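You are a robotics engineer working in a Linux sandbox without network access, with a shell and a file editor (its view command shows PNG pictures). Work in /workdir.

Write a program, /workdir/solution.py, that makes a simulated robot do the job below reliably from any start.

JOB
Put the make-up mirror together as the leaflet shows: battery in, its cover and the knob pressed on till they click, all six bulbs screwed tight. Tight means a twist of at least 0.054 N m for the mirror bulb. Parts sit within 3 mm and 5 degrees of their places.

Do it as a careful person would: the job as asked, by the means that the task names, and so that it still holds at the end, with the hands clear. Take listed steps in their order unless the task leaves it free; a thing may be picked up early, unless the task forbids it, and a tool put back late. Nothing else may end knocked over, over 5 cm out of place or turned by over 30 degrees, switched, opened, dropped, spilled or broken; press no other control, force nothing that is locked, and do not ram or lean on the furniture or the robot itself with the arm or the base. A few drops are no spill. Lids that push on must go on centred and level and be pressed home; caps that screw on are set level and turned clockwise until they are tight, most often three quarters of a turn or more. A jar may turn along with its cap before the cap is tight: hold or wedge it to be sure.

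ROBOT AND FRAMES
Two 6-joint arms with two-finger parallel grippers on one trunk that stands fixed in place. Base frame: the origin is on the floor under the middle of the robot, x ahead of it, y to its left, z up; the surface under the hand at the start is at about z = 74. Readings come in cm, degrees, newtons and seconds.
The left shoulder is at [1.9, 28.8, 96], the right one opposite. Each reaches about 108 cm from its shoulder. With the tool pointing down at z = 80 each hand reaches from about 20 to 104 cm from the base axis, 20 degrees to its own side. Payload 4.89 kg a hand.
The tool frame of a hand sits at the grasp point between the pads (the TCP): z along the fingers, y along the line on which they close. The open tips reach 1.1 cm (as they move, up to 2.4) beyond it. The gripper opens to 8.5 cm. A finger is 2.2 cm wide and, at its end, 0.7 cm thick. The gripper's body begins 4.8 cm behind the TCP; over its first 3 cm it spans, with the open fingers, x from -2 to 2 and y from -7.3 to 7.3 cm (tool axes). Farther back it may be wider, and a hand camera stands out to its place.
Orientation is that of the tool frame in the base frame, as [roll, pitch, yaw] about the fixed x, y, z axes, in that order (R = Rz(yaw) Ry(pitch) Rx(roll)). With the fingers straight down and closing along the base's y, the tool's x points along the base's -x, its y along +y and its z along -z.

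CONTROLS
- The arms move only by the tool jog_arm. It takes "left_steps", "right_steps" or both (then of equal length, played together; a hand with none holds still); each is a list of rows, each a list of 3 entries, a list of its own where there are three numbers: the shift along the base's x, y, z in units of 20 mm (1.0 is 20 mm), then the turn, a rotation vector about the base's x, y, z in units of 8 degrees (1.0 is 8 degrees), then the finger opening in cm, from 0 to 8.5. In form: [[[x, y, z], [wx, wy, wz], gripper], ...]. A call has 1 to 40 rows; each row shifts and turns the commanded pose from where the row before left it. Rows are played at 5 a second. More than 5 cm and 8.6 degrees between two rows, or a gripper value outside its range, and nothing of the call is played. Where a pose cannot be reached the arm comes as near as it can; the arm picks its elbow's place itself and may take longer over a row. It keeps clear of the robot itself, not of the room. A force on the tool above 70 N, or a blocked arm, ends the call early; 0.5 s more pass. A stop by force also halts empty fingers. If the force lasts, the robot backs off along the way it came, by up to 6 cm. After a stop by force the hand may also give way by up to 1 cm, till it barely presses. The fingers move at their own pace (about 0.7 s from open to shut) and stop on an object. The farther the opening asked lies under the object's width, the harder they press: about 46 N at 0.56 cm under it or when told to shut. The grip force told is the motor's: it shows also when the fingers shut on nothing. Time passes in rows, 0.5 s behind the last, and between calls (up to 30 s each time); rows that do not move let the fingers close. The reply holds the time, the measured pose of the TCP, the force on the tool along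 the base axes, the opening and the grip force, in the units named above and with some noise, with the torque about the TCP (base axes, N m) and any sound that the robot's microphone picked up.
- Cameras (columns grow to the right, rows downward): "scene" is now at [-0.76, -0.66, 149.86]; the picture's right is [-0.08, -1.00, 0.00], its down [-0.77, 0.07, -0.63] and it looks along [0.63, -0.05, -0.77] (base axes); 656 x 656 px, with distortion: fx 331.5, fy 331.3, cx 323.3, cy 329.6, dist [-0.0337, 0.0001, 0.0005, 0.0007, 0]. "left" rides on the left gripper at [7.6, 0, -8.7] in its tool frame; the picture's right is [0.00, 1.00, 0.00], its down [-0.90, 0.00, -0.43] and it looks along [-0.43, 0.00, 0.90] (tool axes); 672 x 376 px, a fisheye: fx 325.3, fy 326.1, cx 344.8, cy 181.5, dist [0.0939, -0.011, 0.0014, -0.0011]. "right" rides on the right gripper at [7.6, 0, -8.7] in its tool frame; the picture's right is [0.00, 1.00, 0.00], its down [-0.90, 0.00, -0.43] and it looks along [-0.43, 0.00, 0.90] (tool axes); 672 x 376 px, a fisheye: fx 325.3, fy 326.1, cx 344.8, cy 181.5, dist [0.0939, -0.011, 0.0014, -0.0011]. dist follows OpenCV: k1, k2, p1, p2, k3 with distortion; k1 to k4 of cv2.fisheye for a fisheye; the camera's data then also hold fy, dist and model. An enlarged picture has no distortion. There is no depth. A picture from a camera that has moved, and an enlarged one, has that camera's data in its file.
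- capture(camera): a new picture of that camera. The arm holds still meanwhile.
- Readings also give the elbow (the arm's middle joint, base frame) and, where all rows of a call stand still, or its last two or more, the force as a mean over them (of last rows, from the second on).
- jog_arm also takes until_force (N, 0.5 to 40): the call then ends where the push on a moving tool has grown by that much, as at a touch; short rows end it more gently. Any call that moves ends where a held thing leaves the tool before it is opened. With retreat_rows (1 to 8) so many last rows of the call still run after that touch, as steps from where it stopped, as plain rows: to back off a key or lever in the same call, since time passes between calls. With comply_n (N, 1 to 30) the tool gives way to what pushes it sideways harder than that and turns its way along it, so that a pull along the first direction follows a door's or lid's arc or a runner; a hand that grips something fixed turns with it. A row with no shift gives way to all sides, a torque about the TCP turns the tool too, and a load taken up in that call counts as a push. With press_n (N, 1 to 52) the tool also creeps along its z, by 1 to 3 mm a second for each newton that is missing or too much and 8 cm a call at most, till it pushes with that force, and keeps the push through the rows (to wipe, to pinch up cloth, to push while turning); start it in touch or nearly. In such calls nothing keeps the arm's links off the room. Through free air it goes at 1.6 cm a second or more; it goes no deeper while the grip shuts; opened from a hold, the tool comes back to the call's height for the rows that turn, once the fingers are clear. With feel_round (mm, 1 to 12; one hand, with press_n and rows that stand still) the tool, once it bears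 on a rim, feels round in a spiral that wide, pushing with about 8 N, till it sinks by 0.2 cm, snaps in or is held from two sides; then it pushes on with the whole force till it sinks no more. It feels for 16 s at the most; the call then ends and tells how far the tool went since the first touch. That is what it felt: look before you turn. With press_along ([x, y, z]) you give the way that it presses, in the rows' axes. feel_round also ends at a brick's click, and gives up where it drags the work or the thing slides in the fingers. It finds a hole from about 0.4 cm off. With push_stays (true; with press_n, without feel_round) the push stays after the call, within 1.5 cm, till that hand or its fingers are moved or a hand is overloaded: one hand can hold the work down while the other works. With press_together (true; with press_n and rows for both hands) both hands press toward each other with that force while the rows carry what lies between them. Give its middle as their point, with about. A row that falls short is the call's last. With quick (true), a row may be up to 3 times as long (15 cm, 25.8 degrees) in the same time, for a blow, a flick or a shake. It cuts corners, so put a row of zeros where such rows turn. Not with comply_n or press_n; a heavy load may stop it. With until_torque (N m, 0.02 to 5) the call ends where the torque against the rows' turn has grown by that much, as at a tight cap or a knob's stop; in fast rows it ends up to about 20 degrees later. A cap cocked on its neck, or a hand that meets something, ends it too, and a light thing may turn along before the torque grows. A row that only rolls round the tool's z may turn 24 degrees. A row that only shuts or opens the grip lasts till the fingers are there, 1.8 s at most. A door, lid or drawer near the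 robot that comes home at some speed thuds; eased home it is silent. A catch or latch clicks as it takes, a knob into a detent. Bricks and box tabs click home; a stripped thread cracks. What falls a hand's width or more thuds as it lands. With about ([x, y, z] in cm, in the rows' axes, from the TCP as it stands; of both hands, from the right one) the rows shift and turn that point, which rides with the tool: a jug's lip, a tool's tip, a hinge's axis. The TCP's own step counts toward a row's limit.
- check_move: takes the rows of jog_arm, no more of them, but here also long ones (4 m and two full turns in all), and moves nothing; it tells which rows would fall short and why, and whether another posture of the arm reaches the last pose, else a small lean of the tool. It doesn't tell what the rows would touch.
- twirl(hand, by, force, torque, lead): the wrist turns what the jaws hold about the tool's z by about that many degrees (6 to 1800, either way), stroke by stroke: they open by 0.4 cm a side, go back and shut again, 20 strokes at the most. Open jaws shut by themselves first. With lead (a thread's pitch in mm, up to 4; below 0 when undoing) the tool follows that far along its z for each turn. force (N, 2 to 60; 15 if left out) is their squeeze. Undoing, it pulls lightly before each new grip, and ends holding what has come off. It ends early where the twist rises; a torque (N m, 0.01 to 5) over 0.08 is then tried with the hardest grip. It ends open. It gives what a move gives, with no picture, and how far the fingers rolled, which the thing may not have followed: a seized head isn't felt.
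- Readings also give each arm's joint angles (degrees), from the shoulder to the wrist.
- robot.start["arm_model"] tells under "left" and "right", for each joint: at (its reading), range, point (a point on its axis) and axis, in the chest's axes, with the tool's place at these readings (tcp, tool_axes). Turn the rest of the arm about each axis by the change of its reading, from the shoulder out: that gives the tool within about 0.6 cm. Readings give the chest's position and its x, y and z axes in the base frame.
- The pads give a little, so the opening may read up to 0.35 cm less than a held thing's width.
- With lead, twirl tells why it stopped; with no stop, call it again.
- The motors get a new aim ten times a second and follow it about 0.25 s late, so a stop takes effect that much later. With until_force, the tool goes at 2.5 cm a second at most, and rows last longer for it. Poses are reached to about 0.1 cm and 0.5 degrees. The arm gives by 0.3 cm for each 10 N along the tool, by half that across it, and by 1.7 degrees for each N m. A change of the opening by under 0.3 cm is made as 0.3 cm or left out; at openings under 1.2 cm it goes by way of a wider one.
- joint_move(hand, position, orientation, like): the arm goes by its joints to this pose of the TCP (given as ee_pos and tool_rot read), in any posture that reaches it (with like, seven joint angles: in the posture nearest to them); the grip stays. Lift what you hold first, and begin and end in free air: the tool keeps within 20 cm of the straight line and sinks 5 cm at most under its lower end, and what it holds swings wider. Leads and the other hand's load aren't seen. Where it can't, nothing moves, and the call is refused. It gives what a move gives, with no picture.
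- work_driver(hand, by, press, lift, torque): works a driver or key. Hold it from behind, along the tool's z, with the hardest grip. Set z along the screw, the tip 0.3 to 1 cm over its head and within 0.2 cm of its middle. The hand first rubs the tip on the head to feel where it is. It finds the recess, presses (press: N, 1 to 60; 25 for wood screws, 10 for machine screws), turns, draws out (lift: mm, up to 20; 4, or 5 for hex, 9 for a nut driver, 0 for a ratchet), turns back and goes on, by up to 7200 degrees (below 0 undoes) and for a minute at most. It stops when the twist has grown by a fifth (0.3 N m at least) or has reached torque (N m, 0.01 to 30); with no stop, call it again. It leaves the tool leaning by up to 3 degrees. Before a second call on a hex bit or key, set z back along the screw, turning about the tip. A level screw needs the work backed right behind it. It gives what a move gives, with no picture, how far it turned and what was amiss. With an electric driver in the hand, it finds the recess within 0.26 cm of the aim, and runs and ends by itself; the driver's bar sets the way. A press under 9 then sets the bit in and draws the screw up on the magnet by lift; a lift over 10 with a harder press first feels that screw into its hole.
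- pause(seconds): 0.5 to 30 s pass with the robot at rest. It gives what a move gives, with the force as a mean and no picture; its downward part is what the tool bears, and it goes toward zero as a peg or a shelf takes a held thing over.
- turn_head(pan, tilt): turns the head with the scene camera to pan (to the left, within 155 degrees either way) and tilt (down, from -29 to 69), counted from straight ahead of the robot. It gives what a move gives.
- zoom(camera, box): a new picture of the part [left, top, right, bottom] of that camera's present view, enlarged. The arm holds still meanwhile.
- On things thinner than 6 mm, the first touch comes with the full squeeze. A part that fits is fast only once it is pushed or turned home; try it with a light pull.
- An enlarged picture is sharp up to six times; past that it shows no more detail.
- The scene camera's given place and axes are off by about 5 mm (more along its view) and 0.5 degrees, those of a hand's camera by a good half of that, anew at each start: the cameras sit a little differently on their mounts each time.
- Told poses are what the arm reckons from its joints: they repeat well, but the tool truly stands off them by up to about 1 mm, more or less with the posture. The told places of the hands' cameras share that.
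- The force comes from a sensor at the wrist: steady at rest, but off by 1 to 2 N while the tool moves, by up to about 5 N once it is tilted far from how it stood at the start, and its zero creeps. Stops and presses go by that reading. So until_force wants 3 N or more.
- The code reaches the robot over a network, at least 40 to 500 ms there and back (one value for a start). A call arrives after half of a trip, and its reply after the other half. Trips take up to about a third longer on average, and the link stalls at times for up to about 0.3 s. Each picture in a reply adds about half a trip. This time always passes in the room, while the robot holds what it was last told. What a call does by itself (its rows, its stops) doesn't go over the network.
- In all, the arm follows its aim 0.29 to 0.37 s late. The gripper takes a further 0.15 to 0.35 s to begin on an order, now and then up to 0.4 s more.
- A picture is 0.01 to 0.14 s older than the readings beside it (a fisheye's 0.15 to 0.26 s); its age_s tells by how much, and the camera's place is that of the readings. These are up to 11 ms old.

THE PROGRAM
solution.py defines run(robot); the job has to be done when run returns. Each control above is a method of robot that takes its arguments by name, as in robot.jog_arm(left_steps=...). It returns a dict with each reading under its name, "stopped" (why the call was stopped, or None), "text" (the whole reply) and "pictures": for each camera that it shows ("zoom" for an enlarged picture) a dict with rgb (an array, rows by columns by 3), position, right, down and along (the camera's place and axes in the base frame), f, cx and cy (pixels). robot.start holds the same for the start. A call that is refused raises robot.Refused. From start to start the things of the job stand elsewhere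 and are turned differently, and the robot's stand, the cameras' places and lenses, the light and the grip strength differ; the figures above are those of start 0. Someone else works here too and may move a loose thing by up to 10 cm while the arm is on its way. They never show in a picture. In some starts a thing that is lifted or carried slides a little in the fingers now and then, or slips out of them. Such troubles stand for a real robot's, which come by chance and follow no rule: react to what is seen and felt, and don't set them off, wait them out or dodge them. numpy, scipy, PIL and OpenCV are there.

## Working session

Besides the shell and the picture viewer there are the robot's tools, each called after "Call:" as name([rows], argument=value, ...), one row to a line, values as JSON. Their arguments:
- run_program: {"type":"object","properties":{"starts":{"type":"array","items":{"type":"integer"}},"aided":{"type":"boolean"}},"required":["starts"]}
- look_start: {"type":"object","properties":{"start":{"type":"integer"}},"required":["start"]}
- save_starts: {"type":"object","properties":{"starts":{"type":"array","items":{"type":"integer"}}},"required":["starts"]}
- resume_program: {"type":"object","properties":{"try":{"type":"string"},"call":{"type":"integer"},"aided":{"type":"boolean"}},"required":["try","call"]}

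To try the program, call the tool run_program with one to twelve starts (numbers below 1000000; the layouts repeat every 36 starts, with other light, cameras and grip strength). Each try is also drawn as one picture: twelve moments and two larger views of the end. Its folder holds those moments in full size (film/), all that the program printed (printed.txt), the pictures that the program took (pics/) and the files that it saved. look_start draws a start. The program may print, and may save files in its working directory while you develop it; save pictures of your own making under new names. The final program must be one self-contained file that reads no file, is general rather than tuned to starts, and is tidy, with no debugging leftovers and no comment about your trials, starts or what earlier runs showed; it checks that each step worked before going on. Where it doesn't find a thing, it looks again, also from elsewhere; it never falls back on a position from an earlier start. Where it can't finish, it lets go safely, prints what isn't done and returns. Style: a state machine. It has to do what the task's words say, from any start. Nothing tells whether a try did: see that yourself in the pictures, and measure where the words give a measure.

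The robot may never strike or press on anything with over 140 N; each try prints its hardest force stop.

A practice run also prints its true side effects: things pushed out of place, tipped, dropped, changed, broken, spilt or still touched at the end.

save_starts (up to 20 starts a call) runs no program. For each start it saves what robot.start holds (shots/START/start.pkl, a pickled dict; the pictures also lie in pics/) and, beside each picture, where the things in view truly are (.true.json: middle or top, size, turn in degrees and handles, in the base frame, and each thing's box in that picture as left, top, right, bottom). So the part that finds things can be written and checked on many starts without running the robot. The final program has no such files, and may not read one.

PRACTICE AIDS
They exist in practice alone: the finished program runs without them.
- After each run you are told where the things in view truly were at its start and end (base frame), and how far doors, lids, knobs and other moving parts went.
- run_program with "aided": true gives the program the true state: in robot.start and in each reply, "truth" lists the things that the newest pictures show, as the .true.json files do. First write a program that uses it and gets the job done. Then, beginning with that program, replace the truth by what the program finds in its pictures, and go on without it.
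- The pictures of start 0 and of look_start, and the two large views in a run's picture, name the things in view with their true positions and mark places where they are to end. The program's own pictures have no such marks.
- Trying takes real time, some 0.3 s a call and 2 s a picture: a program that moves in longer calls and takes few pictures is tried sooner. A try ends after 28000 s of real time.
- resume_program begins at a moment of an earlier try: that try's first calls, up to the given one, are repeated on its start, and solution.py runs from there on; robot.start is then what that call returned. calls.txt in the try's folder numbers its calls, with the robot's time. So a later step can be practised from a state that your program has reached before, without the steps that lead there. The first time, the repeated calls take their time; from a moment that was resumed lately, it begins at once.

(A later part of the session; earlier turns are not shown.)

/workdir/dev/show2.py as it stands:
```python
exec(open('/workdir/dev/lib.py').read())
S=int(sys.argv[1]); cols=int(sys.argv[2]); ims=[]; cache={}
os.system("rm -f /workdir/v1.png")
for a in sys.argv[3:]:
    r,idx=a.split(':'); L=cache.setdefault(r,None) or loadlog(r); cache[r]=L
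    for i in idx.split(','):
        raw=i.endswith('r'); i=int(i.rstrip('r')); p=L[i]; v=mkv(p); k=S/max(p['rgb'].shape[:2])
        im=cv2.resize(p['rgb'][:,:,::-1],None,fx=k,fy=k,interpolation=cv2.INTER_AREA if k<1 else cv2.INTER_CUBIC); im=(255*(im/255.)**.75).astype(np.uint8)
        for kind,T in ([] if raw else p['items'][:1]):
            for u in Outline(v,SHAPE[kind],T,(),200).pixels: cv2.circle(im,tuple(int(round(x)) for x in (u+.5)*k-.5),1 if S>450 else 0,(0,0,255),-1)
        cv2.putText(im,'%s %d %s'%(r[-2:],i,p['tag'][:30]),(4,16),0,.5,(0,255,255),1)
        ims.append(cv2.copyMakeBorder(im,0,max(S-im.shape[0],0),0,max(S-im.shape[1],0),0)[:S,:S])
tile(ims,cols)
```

```bash
cd /workdir; sed -n 1,290p dev/src/f_work.py
```

```text
# ---------------------------------------------------------------- the steps of the job

SURVEY_SPOTS = np.array([(8, -3), (33, 2), (20, 14), (-6, 10), (-14, -10), (20, -14), (44, -10), (42, 22), (-35, 5)])
# How far above its place a part may come to rest and still count as being in it.
ENGAGED = {'battery': 0.3, 'cover': 0.45, 'knob': 0.3, 'bulb': 0.55, 'frame': 1.0}
NUDGES = [(0, 0), (0.17, 0), (-0.17, 0), (0, 0.17), (0, -0.17)]
TIGHT = 0.075           # N m; the job asks for 0.054
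PITCH = 0.3
THREAD_START = 0.35     # how deep a bulb's tip goes into a socket before it has to be turned
FIRST_TURN = (75, 240)  # the least and the most that a bulb is turned before it is let go
PULL = 1.5              # N that a bulb has to bear before it is let go


class Worker:
    """The steps of the job. Each checks its result, and raises a Setback if that is wrong."""

    def __init__(self, robot):
        self.arms, self.scene = Arms(robot), Scene()
        self.hand = HANDS[0]        # the hand at work,
        self.held = None            # the thing in it,
        self.hold = None            # that thing's pose in the tool frame
        self.width = None           # and the width by which it is held
        self.last_seen = None       # where a lost part was last seen
        self.calibrated = []
        self.moves = 0              # how often a thing was taken
        self.rng = np.random.default_rng(0)

    # -- moving

    def space(self, hand, more=()):
        carried = self.held if hand == self.hand else None
        load = placed(self.hold, BLOCKS[carried.kind]) if carried else []
        return Space(hand, self.scene.blocks(carried) + list(more), self.arms.joints(OTHER[hand]),
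                     self.arms.opening(hand), load)

    def route(self, hand, q):
        """A way to these joint angles; a longer one leads up first and passes over whatever may lie about."""
        start, near, high = self.arms.joints(hand), self.space(hand), self.space(hand, self.scene.clutter())
        if np.isnan(q).any():
            return None
        direct = near.route(start, q) if np.abs(q - start).max() <= 15 else None
        if direct is not None or near.gaps(q)[0] < -0.45:
            return direct
        for space in (high, near):
            ends = [near.way_out(end, space) for end in (start, q)]
            across = None if any(end is None for end in ends) else space.route(*ends)
            if across is not None:
                return [start, *across, q]
        return near.route(start, q)

    def travel(self, hand, q):
        route = self.route(hand, q)
        if route is None:
            raise Setback(f'there is no free way for the {hand} arm')
        self.arms.follow(hand, route, 0.5 if self.held and self.held.kind in ('frame', 'foot') else 1.0)

    def reach(self, tool, sign):
        self.travel(self.hand, backward(self.hand, tool, sign)[0])

    def farthest_behind(self, tool, sign, most):
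        """The pose farthest back along the fingers, by `most` at the most, for which the arm has room."""
        tools = tool @ motion([(0, 0, -back, 0, 0, 0) for back in np.arange(most, 1.5, -0.5)])
        return tools[np.argmax(self.space(self.hand).rate(tools[:, None], sign)[0] >= 0)]

    def release(self, width):
        """Opens the jaws a little wider than a thing and draws them back from it."""
        arms, hand = self.arms, self.hand
        arms.grip(hand, opening_for(width))
        arms.line(hand, self.farthest_behind(arms.tool(hand), np.sign(arms.joints(hand)[4]), 3.5), 0.5, 1)

    def take_turn(self, hand, park=PARKS[0]):
        """Makes this the hand at work, with the other one parked."""
        if np.abs(self.arms.joints(OTHER[hand]) - park).max() > 5:
            if park is not PARKS[0] or self.route(OTHER[hand], park) is None:
                self.travel(hand, PARKS[0])
            self.travel(OTHER[hand], park)
        self.hand = hand

    def park(self):
        self.travel(self.hand, PARKS[0])
        self.travel(OTHER[self.hand], PARKS[0])

    # -- looking

    def locate(self):
        """Finds board, foot, frame and leaflet from high above."""
        for hand in HANDS:
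            tool = self.arms.tool(hand)
            self.arms.line(hand, shift(0, 0, max(110 - tool[2, 3], 0)) @ tool, 4)
        views = []
        for change in ([0, 0, 0, 0, 0, 0], [0, 0, 0, 22, 0, 0], [-25, 0, 0, 0, 0, -25], [20, 0, 0, -15, 0, 20]):
            for hand in HANDS:
                self.travel(hand, PARKS[0] + change)
                views.append(self.arms.picture(hand))
            board, quality = find_board(views)
            note('board', quality, board)  # DEV
            if quality > GOOD_FIT:
                self.scene.things = [Thing('board', board), Thing('foot', board @ FOOT_ON_BOARD),
                                     Thing('frame', board @ FRAME_IN_CRADLE),
                                     Thing('leaflet', find_leaflet(views, board)[0])]
                return views
        raise Setback('the parts board was not found')

    def calibrate(self, hand):
        """Learns how the hand's camera is mounted, by turning it round over the board."""
        board, foot, frame = (self.scene.one(kind) for kind in ('board', 'foot', 'frame'))
        self.take_turn(hand)
        space = self.space(hand, self.scene.clutter())
        for spot in [(0, -3), (8, -3), (15, -2), (23, -2), (30, -4)]:
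            q = backward(hand, board.pose @ shift(*spot, 14) @ turn(X, 180), 1.0)[0]
            stations = np.array([[*q[:5], roll] for roll in (-120, 0, 120)])
            if not workable(stations).all() or q[2] < 16 or space.gaps(stations).min() < 1:
                continue
            views = []
            for q in stations:
                self.travel(hand, q)
                views.append(self.arms.picture(hand))
            error, poses, quality = calibrate(views, [foot, board], [foot, frame])
            note('calibrate', hand, quality, step_between(CAMERA, error @ CAMERA), items=[('foot', poses[0])])  # DEV
            if quality > GOOD_FIT:
                self.arms.mount_error[hand] = error
                foot.pose, board.pose = poses
                frame.pose = board.pose @ FRAME_IN_CRADLE
                self.calibrated.append(hand)
                return
        raise Setback(f'the {hand} camera could not be calibrated')

    def look_down_on(self, spot):
        """A picture from above a spot of the board, or None if no hand can get there."""
        ways = list(product((0, 15, 30), range(0, 360, 45)))
        tools = np.array([self.scene.one('board').pose @ shift(*spot, 0) @ turn(Z, heading) @ turn(X, 180 - lean)
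                          @ shift(0, 3, -36) @ inverse(CAMERA) for lean, heading in ways])
        dislike = [lean / 15 + 0.5 * (heading % 180 > 0) for lean, heading in ways]
        options = []
        for hand in HANDS:
            space = Space(hand, self.scene.blocks() + self.scene.clutter(), PARKS[0], 8.5)
            cost, _, q = postures(space, tools[:, None], -1.0)
            cost += dislike + effort(q, self.arms.joints(hand)) + (hand != self.hand)
            options.append((cost.min(), hand, q[cost.argmin()]))
        cost, hand, q = min(options, key=lambda option: option[0])
        if not np.isfinite(cost):
            return None
        self.take_turn(hand)
        self.travel(hand, q)
        if self.arms.jaws[hand] < 8.4:
            self.arms.grip(hand, 8.5)
        return self.arms.picture(hand)

    def spot_of(self, pose):
        return moved(inverse(self.scene.one('board').pose), pose[:3, 3])[:2]

    def missing(self):
        return [kind for kind, count in COUNT.items() if len(self.scene.every(kind)) < count]

    def survey(self):
        """Looks from one spot after the other until all loose parts are known; gives the views."""
        spots = SURVEY_SPOTS
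        if self.last_seen is not None:
            near = self.spot_of(self.last_seen)
            spots = [near, *sorted(spots + self.rng.uniform(-4, 4, spots.shape), key=lambda s: np.hypot(*(s - near)))]
        views = []
        for spot in spots:
            view = self.look_down_on(spot) if self.missing() else None
            if view is None:
                continue
            views.append(view)
            note('survey', spot, view=view)  # DEV
            for kind in self.missing():
                misses = 0
                for point in likely_spots(view, self.scene, kind):
                    thing = recognise(self.arms.enlarged(self.hand, point, 5.5), self.scene, kind, point)
                    misses += thing is None
                    self.scene.things += [thing] if thing else []
                    if kind not in self.missing() or misses == 2:
                        break
        self.last_seen = self.scene.one('foot').pose
        return views

    def find_again(self, thing):
        """Looks for the foot or the frame around where it was."""
        for aside in ((0, 0), (7, -7), (-7, -7)):
            view = self.look_down_on(self.spot_of(thing.pose) + aside)
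            pose, quality = find_moved(view, self.scene, thing) if view else (None, 0)
            note('find again', thing.kind, quality, view=view, items=[(thing.kind, pose)] if view else [])  # DEV
            if quality > GOOD_FIT + 0.1:
                return self.scene.update(thing, pose)
        raise Setback(f'the {thing.kind} was not found')

    def lose(self, thing, why):
        """Forgets where a thing is, so that it is looked for again."""
        if thing is self.held:
            self.scene.update(thing, self.arms.tool(self.hand) @ self.hold)
            self.held = None
        self.last_seen, thing.lost, thing.place = thing.pose, True, None
        if thing.kind in COUNT:
            self.scene.things.remove(thing)
        return Setback(f'the {thing.kind} {why}')

    def look_again_at(self, thing):
        """Measures a thing from close by."""
        blockers = self.scene.blockers(thing)
        if thing.kind in ('frame', 'foot'):
            view = self.arms.picture(self.hand)
            pose, quality = fit_large(view, thing.kind, [thing.pose], blockers)
        else:
            view = self.arms.enlarged(self.hand, thing.pose[:3, 3], 6.0)
            if thing.place is None:
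                pose, quality = fit_loose(view, self.scene, thing.kind, [thing.pose], blockers)
            else:
                pose, quality = fit([view], SHAPE[thing.kind], thing.pose, (0.15, 0.15, 0.02, 1, 1, 0), blockers)
        note('again', thing.kind, quality, step_between(thing.pose, pose), view=view, items=[(thing.kind, pose)])  # DEV
        if quality < GOOD_FIT or (thing.place is not None and distance(pose, thing.pose) > 0.6):
            raise self.lose(thing, 'is not where it was')
        self.scene.update(thing, pose)

    def look_at_held(self, view):
        """Measures how the held thing sits between the pads, be it as it was taken or after a slide."""
        kind, tool = self.held.kind, self.arms.tool(self.hand)
        about = tool @ shift(*self.hold[:3, 3]) if kind in COUNT else tool
        doubt = (0.15, 0.03, 0.1, 3, 4, 3) if kind == 'bulb' else (0.15, 0.03, 0.02, 0.1, 0.2, 0.3)
        slide = np.array([0.55, 0, 0.45, 0, 10, 0])
        blockers = [(bulb.pose, SHAPE['bulb']) for bulb in self.scene.every('bulb') if bulb is not self.held]
        pose, quality = fit([view], SHAPE[kind], tool @ self.hold, doubt, blockers, about)
        slid, slid_quality = fit([view], SHAPE[kind], tool @ self.hold, doubt + slide, blockers, about)
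        note('held', kind, quality, slid_quality, step_between(self.hold, inverse(tool) @ pose), step_between(self.hold, inverse(tool) @ slid), view=view, items=[(kind, pose), (kind, slid)])  # DEV
        if slid_quality > quality + (0.08 if kind in SIZE else 0.05 if kind == 'bulb' else 0):
            pose, quality = slid, slid_quality
        if quality < 0.3:
            raise Setback(f'the {kind} cannot be made out between the fingers')
        self.hold = inverse(tool) @ pose

    def look_at_goal(self, goal):
        """Measures the held thing, and under it the thing that is to take it."""
        held, base = self.held, goal.base
        view = (self.arms.enlarged(self.hand, goal.pose[:3, 3], 9) if held.kind in COUNT
                else self.arms.picture(self.hand))
        self.look_at_held(view)
        if goal.place is None or held.kind == 'frame':      # the frame hides the foot
            return
        blockers = self.scene.blockers(base, held) + [(view.tool @ self.hold, SHAPE[held.kind])]
        seen, quality = fit([view], SHAPE[base.kind], base.pose, (0.25, 0.25, 0, 0, 0, 0.6), blockers,
                            shift(*goal.pose[:3, 3]))
        note('base', base.kind, quality, step_between(base.pose, seen), view=view, items=[(base.kind, seen)])  # DEV
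        if quality > GOOD_FIT:
            self.scene.update(base, seen)
        elif held.kind in SIZE:
            base.lost = True
            raise Setback('the foot is not where it was')

    # -- taking and putting

    def check_hold(self):
        if abs(self.arms.opening(self.hand) - self.width) > 0.6 or self.arms.squeeze(self.hand) < 4:
            raise self.lose(self.held, 'is no longer held')

    def take(self, thing, plan):
        """Looks at the thing from close by, grips it and lifts it."""
        arms, hand, grasp = self.arms, plan.hand, plan.grasp
        self.moves += 1
        note('take', thing.kind, hand, plan.cost, grasp.dislike, plan.sign, plan.park[0], plan.goal.place)  # DEV
        self.take_turn(hand, plan.park)
        if arms.jaws[hand] > opening_for(grasp.width):
            arms.grip(hand, opening_for(grasp.width))
        self.reach(thing.pose @ grasp.look, plan.sign)
        arms.grip(hand, opening_for(grasp.width))
        self.look_again_at(thing)
        space = Space(hand, self.scene.blocks(thing), plan.park, opening_for(grasp.width))
        if space.rate(pick_stations(thing.pose, [grasp]), plan.sign, SLACK)[0][0] < 0:
            raise Setback(f'the {thing.kind} lies differently from what was planned for')
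        tool = thing.pose @ grasp.tool
        arms.settle(hand, tool @ shift(0, 0, -2.5), 0.1)
        if arms.line(hand, tool, 0.3, 1, until_force=6):
            arms.line(hand, arms.tool(hand) @ shift(0, 0, -3), 0.7, 1)
            self.scene.snags.append(thing.pose[:3, 3])
            raise self.lose(thing, 'lies differently: the fingers met something')
        arms.settle(hand, tool, 0.08)
        arms.grip(hand, grasp.width - 0.4 if thing.kind == 'bulb' else 0)
        note('gripped', thing.kind, arms.opening(hand), arms.now[hand + '_gripper_force'], arms.force(hand))  # DEV
        self.held, self.width, thing.place = thing, grasp.width, None
        self.hold = inverse(arms.tool(hand)) @ thing.pose
        self.hold[1, 3] = inverse(grasp.tool)[1, 3]
        self.check_hold()
        arms.line(hand, shift(0, 0, LIFT) @ arms.tool(hand), 0.5, 1)
        self.check_hold()
        if thing.kind not in COUNT:
            self.look_at_held(arms.picture(hand))

    def placing(self, goals):
```

```bash
cd /workdir; sed -n 290,560p dev/src/f_work.py
```

```text
    def placing(self, goals):
        """The goal that the hand can best bring its thing to as it is held, and the wrist's sign; or None."""
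        space = Space(self.hand, self.scene.blocks(self.held), self.arms.joints(OTHER[self.hand]),
                      opening_for(self.width))
        stations = put_stations(goals, inverse(self.hold))
        cost, sign, q = postures(space, stations, SLACK)
        sight = moved(stations[:, 1], np.linspace(CAMERA[:3, 3], self.hold[:3, 3], 12)[:-2])
        cost += [goal.dislike for goal in goals] + effort(q, self.arms.joints(self.hand))
        cost += np.clip(1.8 - block_gaps(sight, space.blocks).min(1), 0, 3)
        return (goals[cost.argmin()], sign[cost.argmin()]) if np.isfinite(cost.min()) else None

    def put(self, goals):
        """Carries the held thing to one of the goals, lines it up by sight and lets go of it there."""
        thing, nudges, choice = self.held, list(NUDGES), None
        if thing.kind == 'bulb':        # from higher up the camera sees past the bulbs that stand about
            goals = goals + [replace(goal, hover=goal.hover + 3, dislike=goal.dislike + 0.6) for goal in goals]
        for _ in range(len(NUDGES) + 4):
            choice = (choice and self.placing([choice[0]])) or self.placing(goals)
            if not choice or not nudges:
                break
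            goal, sign = choice
            self.reach(self.tool_over(goal, goal.hover), sign)
            self.check_hold()
            self.look_at_goal(goal)
            off = step_between(self.arms.tool(self.hand), self.tool_over(goal, goal.hover))
            if np.abs(off / [1, 1, 1, 6, 6, 6]).max() < 0.5 and self.lower(goal, nudges.pop(0)):
                return self.let_go(goal)
        raise Setback(f'the {thing.kind} could not be brought into its place')

    def set_aside(self):
        """Puts the held thing down where it can be taken up again."""
        thing = self.held
        rings = self.scene.ring_goals(self.scene.free_rings(thing)) if thing.kind == 'bulb' else []
        self.put(rings if rings and self.placing(rings) else self.scene.resting_goals(thing))

    def set_down(self):
        """Lowers the held thing straight down until it bears, and lets go of it."""
        arms, hand = self.arms, self.hand
        arms.line(hand, shift(0, 0, TABLE_Z - arms.tool(hand)[2, 3]) @ arms.tool(hand), 0.4, 1, until_force=5)
        setback = self.lose(self.held, 'had to be set down')
        self.release(self.width)
        raise setback

    def tool_over(self, goal, height):
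        return shift(0, 0, height) @ goal.pose @ inverse(self.hold)

    def lower(self, goal, nudge):
        """Lowers the held thing until it bears; if it has not gone into its place, lifts it again and says so."""
        arms, hand, kind = self.arms, self.hand, self.held.kind
        across = unit(arms.tool(hand)[:3, 1] * (1, 1, 0))
        aside = shift(*(nudge[0] * np.cross(across, Z) + nudge[1] * across))

        def above():
            return arms.tool(hand)[2, 3] - self.tool_over(goal, 0)[2, 3]

        arms.settle(hand, aside @ self.tool_over(goal, goal.hover - 0.6), 0.04)
        arms.sounds.clear()
        note('above', arms.force(hand), items=[(kind, arms.tool(hand) @ self.hold)])  # DEV
        arms.line(hand, aside @ self.tool_over(goal, -0.12 if goal.place else -0.6), 0.15, 1, until_force=5)
        note('lowered', above(), arms.force(hand), arms.sounds, items=[(kind, arms.tool(hand) @ self.hold)])  # DEV
        if goal.place and above() > ENGAGED[kind]:
            arms.play(hand, [], 2, press_n=8, press_along=[0, 0, -1], feel_round=2 if kind == 'bulb' else 3)
            note('felt', above(), step_between(self.tool_over(goal, 0), arms.tool(hand)), arms.force(hand), arms.sounds, items=[(kind, arms.tool(hand) @ self.hold)])  # DEV
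            arms.play(hand, (0, 0, 0.2, 0, 0, 0), 1)
        self.check_hold()
        if goal.place is None:
            return True
        if above() < ENGAGED[kind]:
            felt = step_between(self.tool_over(goal, 0), arms.tool(hand))
            self.scene.update(goal.base, shift(*felt[:2], 0) @ goal.base.pose)
            return True
        arms.line(hand, shift(0, 0, goal.hover - above()) @ arms.tool(hand), 0.5, 1)
        return False

    def let_go(self, goal):
        thing = self.held
        self.held, thing.place = None, goal.place
        self.scene.update(thing, goal.base.pose @ SEAT['frame'] if (thing.kind, goal.place) == ('frame', 'seat')
                          else goal.pose)
        self.release(self.width)
        note('let go', self.arms.force(self.hand), self.arms.sounds, items=[(thing.kind, thing.pose)])  # DEV
        if goal.place is not None:
            self.check_place(thing)

    def check_place(self, thing):
        """Makes sure by sight that a thing sits where it was put."""
        view = (self.arms.enlarged(self.hand, thing.pose[:3, 3], 6) if thing.kind in COUNT
                else self.arms.picture(self.hand))
        about = thing.pose @ shift(0, -11.5 * (thing.kind == 'frame'), 0)
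        pose, quality = fit([view], SHAPE[thing.kind], thing.pose, (0.2, 0.2, 0.2, 2, 2, 2),
                            self.scene.blockers(thing), about)
        off = step_between(about, pose @ inverse(thing.pose) @ about)[:3]
        off = abs(off[2]) if thing.kind == 'frame' else np.linalg.norm(off)      # the foot may slide with the frame
        note('placed', thing.kind, quality, off, step_between(thing.pose, pose), view=view, items=[(thing.kind, pose)])  # DEV
        if quality < 0.35 or off > 0.6:
            raise self.lose(thing, 'did not stay in its place')

    def press(self, thing):
        """Presses a part down with the shut fingertips until it clicks."""
        arms, hand, top = self.arms, self.hand, thing.pose @ shift(0, 0, SIZE[thing.kind][2] / 2)
        ways = list(product((0, 12, -12, 25, -25), range(0, 360, 30)))
        tools = np.array([top @ turn(Z, heading) @ turn(X, 180) @ turn(Y, tilt)
                          @ shift(0.9 * np.sign(tilt), 0, -tip_reach(0)) for tilt, heading in ways])
        stations = np.stack([shift(0, 0, height) @ tools for height in (0.0, 2.0)], 1)
        options = []
        for hand in HANDS:
            cost, sign, q = postures(Space(hand, self.scene.blocks(thing), PARKS[0], 0), stations)
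            cost += [abs(tilt) / 8 for tilt, _ in ways] + 2 * effort(q, arms.joints(hand))
            options.append((cost.min(), hand, sign[cost.argmin()], *stations[cost.argmin()]))
        cost, hand, sign, touching, hovering = min(options, key=lambda option: option[0])
        if not np.isfinite(cost):
            raise Setback(f'the {thing.kind} cannot be reached to press it')
        self.take_turn(hand)
        arms.line(hand, shift(0, 0, 1.5) @ arms.tool(hand))
        arms.grip(hand, 0)
        self.reach(hovering, sign)
        arms.settle(hand, hovering, 0.08)
        arms.line(hand, shift(0, 0, -0.3) @ touching, 0.2, until_force=5)
        note('touch', step_between(touching, arms.tool(hand)), arms.force(hand), arms.sounds)  # DEV
        for force in (14, 23, 32, 41, 48, 52):
            arms.play(hand, [], 6, press_n=force, press_along=[0, 0, -1])
            note('press', force, step_between(touching, arms.tool(hand)), arms.force(hand), arms.sounds)  # DEV
            if arms.clicked():
                break
        arms.settle(hand, hovering, 0.3)
        if not arms.clicked():
            raise self.lose(thing, 'did not click')
        thing.fast = True

    # -- screwing

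    def look_at_socket(self, index, pulled=0.0):
        """Measures the standing frame, above all around one socket, and the bulb in the hand.

        The frame stands where it was, or has followed a pull by `pulled`.
        """
        frame, tool = self.scene.one('frame'), self.arms.tool(self.hand)
        mouth = frame.pose @ shift(*SOCKETS[index], SOCKET_MOUTH)
        views = [self.arms.picture(self.hand), self.arms.enlarged(self.hand, moved(mouth, (0, 0, 2)), 4.5)]
        blockers = self.scene.blockers(frame, self.held)
        if self.held:
            self.look_at_held(views[1])
            blockers.append((tool @ self.hold, SHAPE['bulb']))
        for doubt in ((0.3, 0.1, 0.3, 0.6 + 2 * pulled, 1.0, 0.4), (1.2, 0.1, 1.2, 1.0, 5.0, 0.5)):
            seen, quality = best_of(fit(views, SHAPE['frame'], frame.pose @ shift(0, 0, out), doubt, blockers, mouth)
                                    for out in {0.0, pulled})
            if quality > GOOD_FIT:
                break
        note('socket', index, quality, step_between(mouth, seen @ inverse(frame.pose) @ mouth), view=views[0], items=[('frame', seen)])  # DEV
        note('', view=views[1], items=[('frame', seen)])  # DEV
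        if quality < GOOD_FIT:
            raise Setback('the frame is not where it was')
        self.scene.update(frame, seen)

    def start_thread(self, index):
        """Sets the held bulb into a socket, turns it until the thread holds it and lets go of it."""
        arms, hand, bulb, frame = self.arms, self.hand, self.held, self.scene.one('frame')
        for nudge in [(0, 0), *NUDGES]:
            stroke = self.scene.stroke(frame.pose, index, hand, arms.joints(OTHER[hand]), inverse(self.hold),
                                       bulb, SLACK)
            note('stroke', index, stroke.sign, stroke.start, stroke.length)  # DEV
            if stroke.length < FIRST_TURN[0]:
                break
            angles = np.arange(0, min(stroke.length, FIRST_TURN[1]) + 1, 7.5)
            start = stroke.start + (stroke.length - angles[-1]) / 2

            def tool_at(depth, angle=0.0):
                return (in_socket(frame.pose, index, depth) @ shift(*nudge, 0) @ turn(Z, -start - angle)
                        @ inverse(self.hold))

            self.reach(tool_at(-1.5), stroke.sign)
            self.check_hold()
            for _ in range(3):
                before = arms.tool(hand)
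                self.look_at_socket(index)
                arms.settle(hand, tool_at(-0.7), 0.04)
                if np.linalg.norm(np.cross(arms.tool(hand)[:3, 3] - before[:3, 3], frame.pose[:3, 2])) < 0.25:
                    break
            if self.turn_in(index, tool_at, angles):
                self.held, bulb.place = None, ('socket', index)
                bulb.pose = in_socket(frame.pose, index, THREAD_START + PITCH * angles[-1] / 360)
                return self.release(GLOBE)
            self.check_hold()
        raise Setback('the bulb did not catch in its socket')

    def depth_in(self, index):
        """How deep the held bulb's tip is in a socket."""
        mouth = in_socket(self.scene.one('frame').pose, index, 0)
        return -(inverse(mouth) @ self.arms.tool(self.hand) @ self.hold)[2, 3]

    def turn_in(self, index, tool_at, angles):
        """Pushes the bulb lightly on the thread and turns it; unless it then holds on, draws it out again."""
        arms, hand, frame = self.arms, self.hand, self.scene.one('frame')
        outward = frame.pose[:3, 2]
        # The frame gives way to the push, the more so the higher up it is pushed.
        pushed = THREAD_START + 0.1 + 0.008 * (in_socket(frame.pose, index)[2, 3] - BOARD_Z - FOOT_HEIGHT)
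        free = arms.steady_force(hand) @ outward
        arms.line(hand, tool_at(pushed), 0.15, 1, until_force=5)
        note('in', self.depth_in(index), pushed, bool(arms.now['stopped']), arms.steady_force(hand) @ outward - free, items=[('bulb', arms.tool(hand) @ self.hold), ('frame', frame.pose)])  # DEV
        if self.depth_in(index) > THREAD_START - 0.2:
            tools = np.array([tool_at(pushed + PITCH * angle / 360, angle) for angle in angles])
            arms.play(hand, step_between(tools[:-1], tools[1:]), 1)
            note('turned', self.depth_in(index), arms.now['stopped'], arms.steady_force(hand) @ outward - free, arms.sounds, items=[('bulb', arms.tool(hand) @ self.hold), ('frame', frame.pose)])  # DEV
            rest = THREAD_START + PITCH * angles[-1] / 360
            if self.holds_on(index, free, rest):
                arms.line(hand, shift(*(self.depth_in(index) - rest) * outward) @ arms.tool(hand), 0.3, 1)
                return True
        arms.line(hand, shift(*(self.depth_in(index) + 1.5) * outward) @ arms.tool(hand), 0.4, 1, until_force=6)
        return False

    def holds_on(self, index, free, rest):
        """Pulls lightly at the bulb: in the thread it resists, or else the light mirror is seen to follow it."""
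        arms, hand, frame = self.arms, self.hand, self.scene.one('frame')
        standing, outward = frame.pose, frame.pose[:3, 2]
        for _ in range(7):
            arms.play(hand, (*0.16 * outward, 0, 0, 0), 1)
            pull = free - arms.steady_force(hand) @ outward
            note('pull', self.depth_in(index), pull)  # DEV
            if pull > PULL:
                return True
        try:
            self.look_at_socket(index, max(rest - 0.1 - self.depth_in(index), 0))
        except Setback:
            return True     # in doubt it is safer to let go than to drag the mirror along
        followed = self.depth_in(index) > 0.1
        note('followed', self.depth_in(index))  # DEV
        self.scene.update(frame, standing)
        return followed

    def tighten(self, index, plan):
        """Twirls the bulb in a socket until it has twice stood up to the twist."""
        arms, hand, frame, bulb = self.arms, plan.hand, self.scene.one('frame'), self.scene.at(('socket', index))
        depth = -moved(inverse(in_socket(frame.pose, index, 0)), bulb.pose[:3, 3])[2]

        angle = min(plan.length - 2 * STROKE_STEP, 120)

        def tool_at(depth):
            return in_socket(frame.pose, index, depth) @ turn(Z, -plan.start - (plan.length - angle) / 2) @ AXIAL_GRASP

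        self.take_turn(hand, plan.park)
        if arms.jaws[hand] != opening_for(GLOBE):
            arms.grip(hand, opening_for(GLOBE))
        self.reach(self.farthest_behind(tool_at(0.5), plan.sign, 4.0), plan.sign)
        self.look_at_socket(index)
        arms.settle(hand, tool_at(-1.5), 0.05)
        stopped, stalls = arms.line(hand, tool_at(depth), 0.4, 1, until_force=6), 0
        total = []  # DEV
        for _ in range(0 if stopped else 18):
            arms.settle(hand, tool_at(depth), 0.08)
            reply = arms.call('twirl', hand=hand, by=float(angle), force=10, torque=TIGHT, lead=10 * PITCH)
            stopped, rolled = reply['stopped'] or '', abs(reply['fingers rolled'])
            total.append(round(rolled) if not stopped else (round(rolled), stopped[:14]))  # DEV
            depth = min(depth + PITCH * rolled / 360, BULB_TIP - BULB_COLLAR)
            stalls = (stalls + 1 if rolled < 10 else 1) if 'twist' in stopped else 0
            if stalls == 2 or 'nothing' in stopped:
                break
        note('twirled', index, total, depth, arms.sounds, items=[('bulb', in_socket(frame.pose, index)), ('frame', frame.pose)])  # DEV
        self.release(GLOBE)
        bulb.pose = in_socket(frame.pose, index, BULB_TIP - BULB_COLLAR if stalls == 2 else depth)
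        self.check_place(bulb)
        if stalls < 2:
            raise Setback('the bulb did not get tight')
        bulb.fast = True
```

```bash
cd /workdir; cat dev/lib.py; cat /tmp/t14.py; cat /tmp/t15.py; cat dev/t_r.py; cat dev/t_mc.py
```

```text
import sys,time,pickle,glob,os; sys.path.insert(0,'/workdir/dev')
for f in sorted(glob.glob('/workdir/dev/src/*.py'))+['/workdir/dev/truthscene.py','/workdir/dev/note.py']: exec(compile(open(f).read(),f,'exec'))
from sh import tile,small
np.set_printoptions(precision=2,suppress=True,linewidth=200)
RUNS=sorted(glob.glob('/workdir/runs/009_*')+glob.glob('/workdir/runs/010_*'),key=lambda r:int(r.split('start')[1]))
def load(r):
    D=pickle.load(open(r+'/data.pkl','rb')); return D['log'],scene_from_truth(D['truth'])
def mk(p,err=np.eye(4)): return View(p,p['hand'],p['tool'],p['opening'],err)
def draw(view,items,k=2,blockers=(),crop=None,label=''):
    a=cv2.resize(view.picture['rgb'][:,:,::-1],None,fx=k,fy=k,interpolation=cv2.INTER_CUBIC); allp=[]
    a=(255*(a/255.)**.8).astype(np.uint8)
    for shape,pose in items:
        o=Outline(view,shape,pose,blockers,500); allp.append(o.pixels)
        for u in o.pixels: cv2.circle(a,tuple(int(round(v)) for v in (u+.5)*k-.5),1 if k>2 else 0,(0,0,255),-1)
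    if crop:
        P=np.vstack(allp)*k
        if len(P):
            c=(P.min(0)+P.max(0))/2; x,y=np.clip(c-crop/2,0,np.maximum(np.array(a.shape[1::-1])-crop,0)).astype(int); a=a[y:y+crop,x:x+crop].copy()
        else: a=a[:crop,:crop].copy()
    cv2.putText(a,label,(4,16),0,.5,(0,255,255),1)
    return a

def loadlog(r):
    L=pickle.load(open(glob.glob('/workdir/runs/%s*/log.pkl'%r)[0] if '/' not in r else r,'rb'))
    for p in L: p['rgb']=cv2.imdecode(p['rgb'],1)
    return L
def mkv(p): return View(p,p['hand'],p['tool'],p['opening'],p['mount'])
def scene_of(p):
    sc=Scene(); sc.things=[Thing(*t) for t in p['things']]; return sc
def state(r,n=None):
    S=pickle.load(open(glob.glob('/workdir/runs/%s/states.pkl'%r)[0],'rb')); d=pickle.loads(S[max(S) if n is None else n])
    sc=Scene(); sc.things=[Thing(**t) for t in d['things']]; return sc,d
def parts(sp,q):
    T,links=forward(sp.hand,q); arm=link_balls(links); balls=np.concatenate([arm,moved(T,sp.tool[:,:3])],1)
    radii=np.r_[BALL_RADII,sp.tool[:,3]]; link=np.r_[LINK_OF_BALL,np.full(len(sp.tool),8)]
    own=lambda a,b: ball_gap(balls[:,a],radii[a],balls[:,b],radii[b])
    free=link>=2; room=block_gaps(balls[:,free],sp.blocks)-(radii+1.6*(link<8))[free]
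    rob=block_gaps(balls[:,free],ROBOT_BLOCKS)-(radii+1.6*(link<8))[free]
    return dict(room=room.min(1),link=link[free][room.argmin(1)],robot=rob.min(1),own52=own(link>=5,link<=2)-3.3,own834=own(link==8,(link==3)|(link==4))-2,other=ball_gap(balls,radii,sp.other,sp.other_radii)-3.5)
exec(open('/workdir/dev/lib.py').read())
class FA:
    def __init__(s,q,op): s.q=q; s.op=op
    def joints(s,h): return s.q[h]
    def opening(s,h): return s.op
def worker(sc,q,op):
    w=Worker.__new__(Worker); w.scene=sc; w.arms=FA(q,op); w.hand='left'; w.held=None; return w
def rows(hand,route,pace=1):
    dense = np.vstack([np.linspace(a, b, int(np.abs(b - a).max() * 3) + 2) for a, b in zip(route, route[1:])])
    poses = forward(hand, dense)[0]
    steps = step_between(poses[:-1], poses[1:])
    way = np.r_[0, np.cumsum(np.maximum(np.linalg.norm(steps[:, :3], axis=1) / 4.0, np.linalg.norm(steps[:, 3:], axis=1) / 7.5) / pace)]
    rows = int(way[-1]) + 4
    length = np.minimum(np.minimum(np.arange(rows) + 1, rows - np.arange(rows)) / 4, 1)
    marks = np.searchsorted(way, np.cumsum(length) / length.sum() * way[-1] - 1e-9)
    return dense[np.minimum(marks,len(dense)-1)]
def show(w,hand,r,lo=0):
    dense=rows(hand,r); P=parts(w.space(hand),dense)
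    for i,q in enumerate(dense):
        if i+1>=lo: print(i+1,q.round(0),' '.join('%s %.1f'%(k,v[i]) for k,v in P.items()), forward(hand,q)[0][0,:3,3].round(0))
if __name__=='__main__':
    sc,d=state('020_start14',126)
    w=worker(sc,{'left':PARKS[0],'right':PARKS[0]},4.9)
    lying=[b for b in sc.every('bulb') if b.place is None]
    plans=[(sc.transfer(t,sc.ring_goals(sc.free_rings(t))),t) for t in lying]
    plan,t=min((o for o in plans if o[0]),key=lambda o:o[0].cost)
    q1=backward('left',t.pose@plan.grasp.look,plan.sign)[0]
    r=np.array(w.route('left',q1)); print(r)
    show(w,'left',r,18)
exec(open('/workdir/dev/lib.py').read())
for fx,fy in ((90.2,13.1),(90.2,6),(93.7,9.5),(93.7,16.6),(86.7,9.5),(86.7,2.5),(83.1,-1.1),(90.2,20.1),(86.7,16.6),(83.1,13.1),(83.1,6)):
    sc=Scene(); board=shift(fx,fy,74.8)@turn(Z,-135); foot=board@FOOT_ON_BOARD
    sc.things+=[Thing('board',board),Thing('foot',foot),Thing('frame',board@FRAME_IN_CRADLE),Thing('leaflet',board@shift(-2,25,-.8))]+[Thing(k,foot@SEAT[k],'seat') for k in ('battery','cover','knob')]
    sc.things+=[Thing('bulb',sc.ring_pose(i),('ring',i)) for i in range(6)]
    fr=sc.one('frame'); t=time.time(); p=sc.transfer(fr,sc.seat_goals('frame'))
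    d=lambda p: 'none' if not p else '%s cost %.2f dis %.2f tilt %.0f goal %s'%(p.hand,p.cost,p.grasp.dislike,np.degrees(np.arcsin(-p.grasp.tool[1,2])),p.goal.offset[:3,3])
    s=d(p)
    if not p:
        r=sc.relay(fr,sc.seat_goals('frame')); s+=' relay '+d(r)
        if r: s+=' then '+d(sc.transfer(fr,sc.seat_goals('frame'),source=r.goal.pose))
    print(fx,fy,s,'%.1fs'%(time.time()-t))
import sys
exec(open('/workdir/dev/lib.py').read())
wag=float(sys.argv[1]); extra=float(sys.argv[2])
WORK_RANGE[4]=(-wag,wag)
src=open('/workdir/dev/src/a_geom.py').read()
if extra:
    import re
    old=Space.gaps
    i=src.index('    def gaps(self, q):'); j=src.index('    def rate(')
    import textwrap
    exec(textwrap.dedent(src[i:j]).replace('- 2.0,','- %f,'%(2+extra))); Space.gaps=gaps
L=[(-90,*p) for p in ((44.5,18),(44.5,13),(49.5,13),(54.5,18),(54.5,13),(49.5,18),(54.5,53),(49.5,58),(49.5,53),(44.5,58),(44.5,53),(54.5,58))]
L+=[(-135,*p) for p in ((79.6,2.5),(90.2,13.1),(83.1,20.1),(83.1,13.1),(83.1,6),(79.6,9.5),(83.1,-1.1),(86.7,16.6),(86.7,2.5))]
for yaw,fx,fy in L:
    sc=Scene(); board=shift(fx,fy,74.8)@turn(Z,yaw)
    sc.things+=[Thing('board',board),Thing('foot',board@FOOT_ON_BOARD),Thing('frame',board@FRAME_IN_CRADLE),Thing('leaflet',board@shift(-2,25,-.8))]
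    def row(foot):
        o=[sc.screwing(foot@SEAT['frame'],i) for i in range(6)]
        return ' '.join('----' if a is None else '%s%3d'%(a.hand[0],a.length) for a in o)
    r=row(sc.one('foot').pose); e=''
    if '--' in r:
        g=sc.better_foot_place(); e='NONE' if g is None else '%s %d -> %s'%(g.offset[:2,3],yaw_of(g.offset),row(g.pose))
    print(yaw,fx,fy,r,e,flush=True)
exec(open('/workdir/dev/lib.py').read())
S=pickle.load(open('/workdir/dev/layouts.pkl','rb')); rng=np.random.default_rng(int(sys.argv[1]))
if len(sys.argv)>3: JAW_PLAY=float(sys.argv[3])
pts=np.array([(inverse(v[0][1])@p)[:2,3] for v in S.values() for k,p,_ in v if k=='bulb'])
for r,n in (('018_start5',200),('018_start19',230)):
    sc,d=state(r,n)
    for b in sc.every('bulb'):
        if not b.place and sys.argv[1]=='0':
            g=sc.ring_goals(sc.free_rings(b)); p=sc.transfer(b,g) or sc.relay(b,g); print(r,p and (p.hand,p.grasp.width,p.goal.place))
cnt={}
t0=time.time()
while time.time()-t0<float(sys.argv[2]):
    v=S[list(S)[rng.integers(len(S))]]; sc=Scene(); sc.things=[Thing(*t) for t in v[:4]]; B=sc.things[0].pose
    xy=pts[rng.integers(len(pts))]+rng.normal(0,2,2)
    T=shift(*xy,ground_under(np.r_[xy,0])+1.7)@turn(Z,rng.uniform(0,360))@turn(X,90 if rng.random()<.85 else 70)
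    if not sc.has_room('bulb',B@T,-0.3): continue
    b=Thing('bulb',B@T); sc.things.append(b); g=sc.ring_goals(sc.free_rings(b))
    p=sc.transfer(b,g); k='direct'
    if not p: p=sc.relay(b,g); k='none' if not p else 'relay%.0f'%p.grasp.width
    cnt[k]=cnt.get(k,0)+1
    if k=='none': print(B[:2,3].round(),round(yaw_of(B)),xy.round(1),T[:3,2].round(1),flush=True)
print(cnt)
```

```bash
cd /workdir; grep -n -E "take|SETBACK|things|survey|recogn|find again" runs/023_start38/notes.txt | cut -c1-200 | head -70
```

```text
4:59 c21 survey [8.00 -3.00] #0
5:59 c22 recognise cover 0.83 [40.40 -13.45 76.05]@75 |cov err [-0.10 0.05 0.05] tilt 0/0 #1
6:59 c23 recognise battery 0.86 [31.83 1.60 75.80]@66 |bat err [-0.07 0.10 0.00] tilt 0/0 #2
7:59 c24 recognise bulb 0.73 [52.92 -11.16 76.58]@174 |bul err [-0.07 -0.02 0.02] tilt 90/86 #3
8:59 c25 recognise bulb 0.74 [33.89 -10.15 76.60]@73 |bul err [-0.04 0.11 0.07] tilt 90/87 #4
9:59 c26 recognise bulb 0.69 [36.34 -20.70 76.59]@-150 |bul err [-0.13 0.04 0.08] tilt 90/89 #5
10:59 c27 recognise bulb 0.67 [61.65 4.34 76.25]@104 |bul err [0.11 -0.07 -0.21] tilt 93/92 #6
11:59 c28 recognise bulb 0.25 [33.02 11.35 76.49]@46 |bul err [-0.65 21.89 -0.39] tilt 90/64 #7
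12:59 c29 recognise bulb 0.18 [47.93 -17.34 76.39]@-165 |bul err [-4.77 -6.14 -0.41] tilt 90/70 #8
13:59 c30 recognise knob 0.82 [32.67 10.91 75.65]@-0 |kno err [-0.03 0.11 0.05] tilt 0/0 #9
14:76 c32 survey [33.00 2.00] #10
15:76 c33 recognise bulb 0.73 [59.00 -20.22 76.57]@-107 |bul err [-0.17 0.04 -0.03] tilt 90/83 #11
16:76 c34 recognise bulb 0.77 [57.78 -12.35 76.58]@-67 |bul err [-0.21 -0.01 0.03] tilt 90/87 #12
17:76 c34 things |foo err [-0.09 0.04 -0.00] tilt 0/0 |fra err [-0.04 0.06 -0.00] tilt 0/0 |cov err [-0.10 0.05 0.05] tilt 0/0 |bat err [-0.07 0.10 0.00] tilt 0/0 |bul err [-0.07 -0.02 0.02] tilt 90/8
18:76 c34 take battery left 0.10 0.00 1.00 -20.00 seat
27:115 c53 take cover left 0.29 0.00 1.00 -20.00 seat
39:171 c80 take knob left 0.16 0.00 1.00 -20.00 seat
53:224 c104 take bulb left 0.39 0.05 1.00 -20.00 ('ring', 3)
62:263 c121 take bulb right 0.47 0.05 1.00 -20.00 ('ring', 0)
73:315 c142 take bulb right 0.49 0.15 1.00 -20.00 ('ring', 5)
84:352 c158 take bulb left 7.13 6.60 1.00 -20.00 None
91:400 c178 take bulb right 0.70 0.05 1.00 -20.00 ('ring', 0)
100:443 c196 take bulb left 1.42 1.20 1.00 -20.00 None
102:461 c201 SETBACK stand_bulbs the bulb is not where it was
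103:467 c204 survey [8.68 12.08] #46
104:467 c205 recognise bulb 0.70 [64.51 1.62 75.87]@170 |bul err [-0.03 0.03 0.03] tilt 69/67 #47
105:467 c205 take bulb right 6.99 4.68 1.00 -20.00 None
112:508 c222 take bulb left 0.80 0.05 1.00 -20.00 ('ring', 5)
121:568 c244 find again foot 0.78 |foo err [-0.08 0.02 -0.00] tilt 0/0 #54
122:568 c244 take frame right 2.16 0.25 1.00 -20.00 seat
133:624 c267 take bulb left 1.40 1.40 1.00 -20.00 ('ring', 5)
148:813 c321 take bulb left 1.40 1.40 1.00 -20.00 ('ring', 3)
164:1013 c382 take bulb left 2.80 2.80 1.00 -20.00 ('ring', 4)
179:1197 c436 take bulb left 4.20 4.20 1.00 -20.00 ('ring', 2)
214:1447 c529 take bulb right 0.10 0.00 1.00 -20.00 ('ring', 3)
223:1489 c546 take bulb left 1.40 1.40 1.00 -20.00 ('ring', 3)
238:1676 c603 SETBACK screw_bulbs the bulb cannot be reached
239:1689 c606 survey [11.41 15.03] #104
240:1689 c607 recognise bulb 0.68 [64.40 1.70 75.87]@173 |bul err [-0.14 0.12 0.01] tilt 69/65 #105
241:1689 c607 SETBACK screw_bulbs the bulb cannot be reached
242:1693 c609 survey [11.33 14.92] #106
243:1693 c610 recognise bulb 0.68 [64.40 1.73 75.87]@170 |bul err [-0.14 0.14 0.01] tilt 69/66 #107
244:1693 c610 SETBACK screw_bulbs the bulb cannot be reached
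245:1698 c612 survey [11.30 14.91] #108
246:1698 c613 recognise bulb 0.68 [64.40 1.73 75.88]@170 |bul err [-0.14 0.14 0.02] tilt 69/66 #109
247:1698 c613 SETBACK screw_bulbs the bulb cannot be reached
248:1702 c615 survey [11.30 14.92] #110
249:1702 c616 recognise bulb 0.68 [64.38 1.71 75.89]@171 |bul err [-0.15 0.13 0.03] tilt 69/66 #111
250:1702 c616 SETBACK screw_bulbs the bulb cannot be reached
251:1706 c618 survey [11.32 14.90] #112
252:1706 c619 recognise bulb 0.68 [64.38 1.72 75.87]@173 |bul err [-0.16 0.14 0.02] tilt 69/66 #113
253:1706 c619 SETBACK screw_bulbs the bulb cannot be reached
254:1710 c621 survey [11.31 14.90] #114
255:1710 c622 recognise bulb 0.68 [64.39 1.74 75.84]@173 |bul err [-0.15 0.16 -0.01] tilt 69/66 #115
256:1710 c622 SETBACK screw_bulbs the bulb cannot be reached
257:1715 c624 survey [11.28 14.91] #116
258:1715 c625 recognise bulb 0.68 [64.38 1.74 75.87]@171 |bul err [-0.16 0.15 0.02] tilt 69/65 #117
259:1715 c625 SETBACK screw_bulbs the bulb cannot be reached
260:1719 c627 survey [11.29 14.90] #118
261:1719 c628 recognise bulb 0.68 [64.39 1.72 75.88]@170 |bul err [-0.14 0.14 0.03] tilt 69/66 #119
262:1719 c628 SETBACK screw_bulbs the bulb cannot be reached
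263:1723 c630 survey [11.31 14.91] #120
264:1723 c631 recognise bulb 0.67 [64.39 1.71 75.88]@170 |bul err [-0.15 0.13 0.03] tilt 69/66 #121
265:1723 c631 SETBACK screw_bulbs the bulb cannot be reached
266:1727 c633 survey [11.32 14.91] #122
267:1727 c634 recognise bulb 0.68 [64.37 1.73 75.86]@173 |bul err [-0.17 0.15 0.01] tilt 69/66 #123
268:1727 c634 SETBACK screw_bulbs the bulb cannot be reached
269:1732 c636 survey [11.30 14.89] #124
270:1732 c637 recognise bulb 0.68 [64.39 1.75 75.84]@170 |bul err [-0.15 0.16 -0.00] tilt 69/66 #125
271:1732 c637 SETBACK screw_bulbs the bulb cannot be reached
```

```bash
cd /workdir; sed -n 84,122p runs/023_start38/notes.txt | cut -c1-220; python dev/show2.py 500 3 023_start38:0,45,46,47,48,104
```

```text
352 c158 take bulb left 7.13 6.60 1.00 -20.00 None
369 c162 again bulb 0.75 [0.04 0.08 -0.02 -4.51 -1.53 -0.94] |bul err [-0.04 0.06 0.07] tilt 90/90 #39
380 c168 gripped bulb 5.62 17.20 [0.40 -0.10 0.20]
386 c171 held bulb 0.60 0.60 [-0.06 0.08 0.02 -1.56 0.33 0.47] [-0.07 0.08 0.04 -1.50 1.93 0.38] |bul err [-0.06 0.04 0.01] tilt 87/88 |bul err [-0.05 0.04 -0.01] tilt 87/88 #40
392 c175 above [0.20 -0.10 0.20] |bul err [-0.04 0.03 0.05] tilt 89/90
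395 c176 lowered 0.02 [0.50 -0.30 0.70] [] |bul err [-0.06 0.10 0.02] tilt 89/90
400 c178 let go [0.10 -0.10 0.30] [] |bul err [-0.03 0.00 0.00] tilt 90/89
400 c178 take bulb right 0.70 0.05 1.00 -20.00 ('ring', 0)
413 c182 again bulb 0.75 [-0.01 0.06 0.08 2.26 3.07 1.08] |bul err [-0.02 0.07 0.05] tilt 90/87 #41
421 c185 gripped bulb 3.35 18.60 [2.40 -0.80 4.00]
429 c188 held bulb 0.45 0.43 [-0.02 0.10 0.11 -0.86 0.93 0.60] [-0.01 0.09 0.10 -0.26 -8.30 0.89] |bul err [0.00 0.06 0.04] tilt 2/1 |bul err [0.11 0.01 0.05] tilt 2/8 #42
429 c188 base board 0.78 [0.09 0.09 0.00 0.00 0.00 -0.11] #43
435 c192 above [-0.30 -0.80 0.70] |bul err [0.05 0.03 -0.02] tilt 2/0
438 c193 lowered -0.00 [-0.20 -0.50 2.60] [] |bul err [0.09 0.04 -0.01] tilt 1/0
443 c195 let go [0.50 -0.60 0.40] [] |bul err [0.07 0.03 -0.02] tilt 0/0
443 c196 placed bulb 0.52 0.04 [-0.00 0.03 -0.03 0.07 -0.08 -0.06] |bul err [0.07 0.06 -0.05] tilt 0/0 #44
443 c196 take bulb left 1.42 1.20 1.00 -20.00 None
461 c201 again bulb 0.11 [0.67 0.55 0.40 1.64 -2.88 4.57] |bul err [-2.91 3.81 1.14] tilt 69/89 #45
461 c201 SETBACK stand_bulbs the bulb is not where it was
467 c204 survey [8.68 12.08] #46
467 c205 recognise bulb 0.70 [64.51 1.62 75.87]@170 |bul err [-0.03 0.03 0.03] tilt 69/67 #47
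467 c205 take bulb right 6.99 4.68 1.00 -20.00 None
481 c209 again bulb 0.72 [0.18 0.08 -0.06 0.21 -2.63 -0.05] |bul err [-0.03 0.07 0.01] tilt 90/89 #48
489 c212 gripped bulb 3.39 18.10 [0.20 -0.60 0.30]
494 c215 held bulb 0.54 0.54 [-0.06 0.08 0.02 -0.05 1.89 0.05] [-0.06 0.08 0.03 0.01 2.40 0.06] |bul err [0.04 0.13 -0.05] tilt 90/87 |bul err [0.04 0.13 -0.06] tilt 90/87 #49
500 c219 above [-0.60 0.00 0.50] |bul err [0.10 0.10 -0.01] tilt 92/89
503 c220 lowered -0.05 [-0.60 0.40 1.30] [] |bul err [0.10 0.08 -0.05] tilt 92/90
508 c222 let go [-0.70 -0.30 0.50] [] |bul err [0.02 0.03 0.00] tilt 90/89
508 c222 take bulb left 0.80 0.05 1.00 -20.00 ('ring', 5)
525 c227 again bulb 0.67 [-0.23 -0.03 0.01 3.51 2.48 -1.08] |bul err [-0.22 -0.02 -0.03] tilt 90/87 #50
533 c230 gripped bulb 3.35 19.00 [1.30 2.50 0.50]
540 c233 held bulb 0.53 0.53 [0.09 -0.01 0.04 0.15 1.11 0.01] [0.09 -0.01 0.05 0.16 1.21 0.01] |bul err [-0.01 0.00 0.02] tilt 2/1 |bul err [-0.01 -0.00 0.02] tilt 2/1 #51
540 c233 base board 0.64 [-0.19 -0.01 0.00 0.00 0.00 0.18] #52
546 c237 above [-1.20 -1.70 -0.80] |bul err [-0.02 0.00 0.05] tilt 1/0
550 c238 lowered 0.05 [-1.30 -1.50 0.10] [] |bul err [0.04 0.02 0.03] tilt 1/0
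554 c240 let go [-1.60 -1.60 -1.10] [] |bul err [-0.06 0.03 -0.02] tilt 0/0
554 c241 placed bulb 0.61 0.09 [0.03 -0.05 0.06 -0.51 1.07 -0.01] |bul err [-0.05 -0.03 0.04] tilt 0/1 #53
568 c244 find again foot 0.78 |foo err [-0.08 0.02 -0.00] tilt 0/0 #54
568 c244 take frame right 2.16 0.25 1.00 -20.00 seat
```

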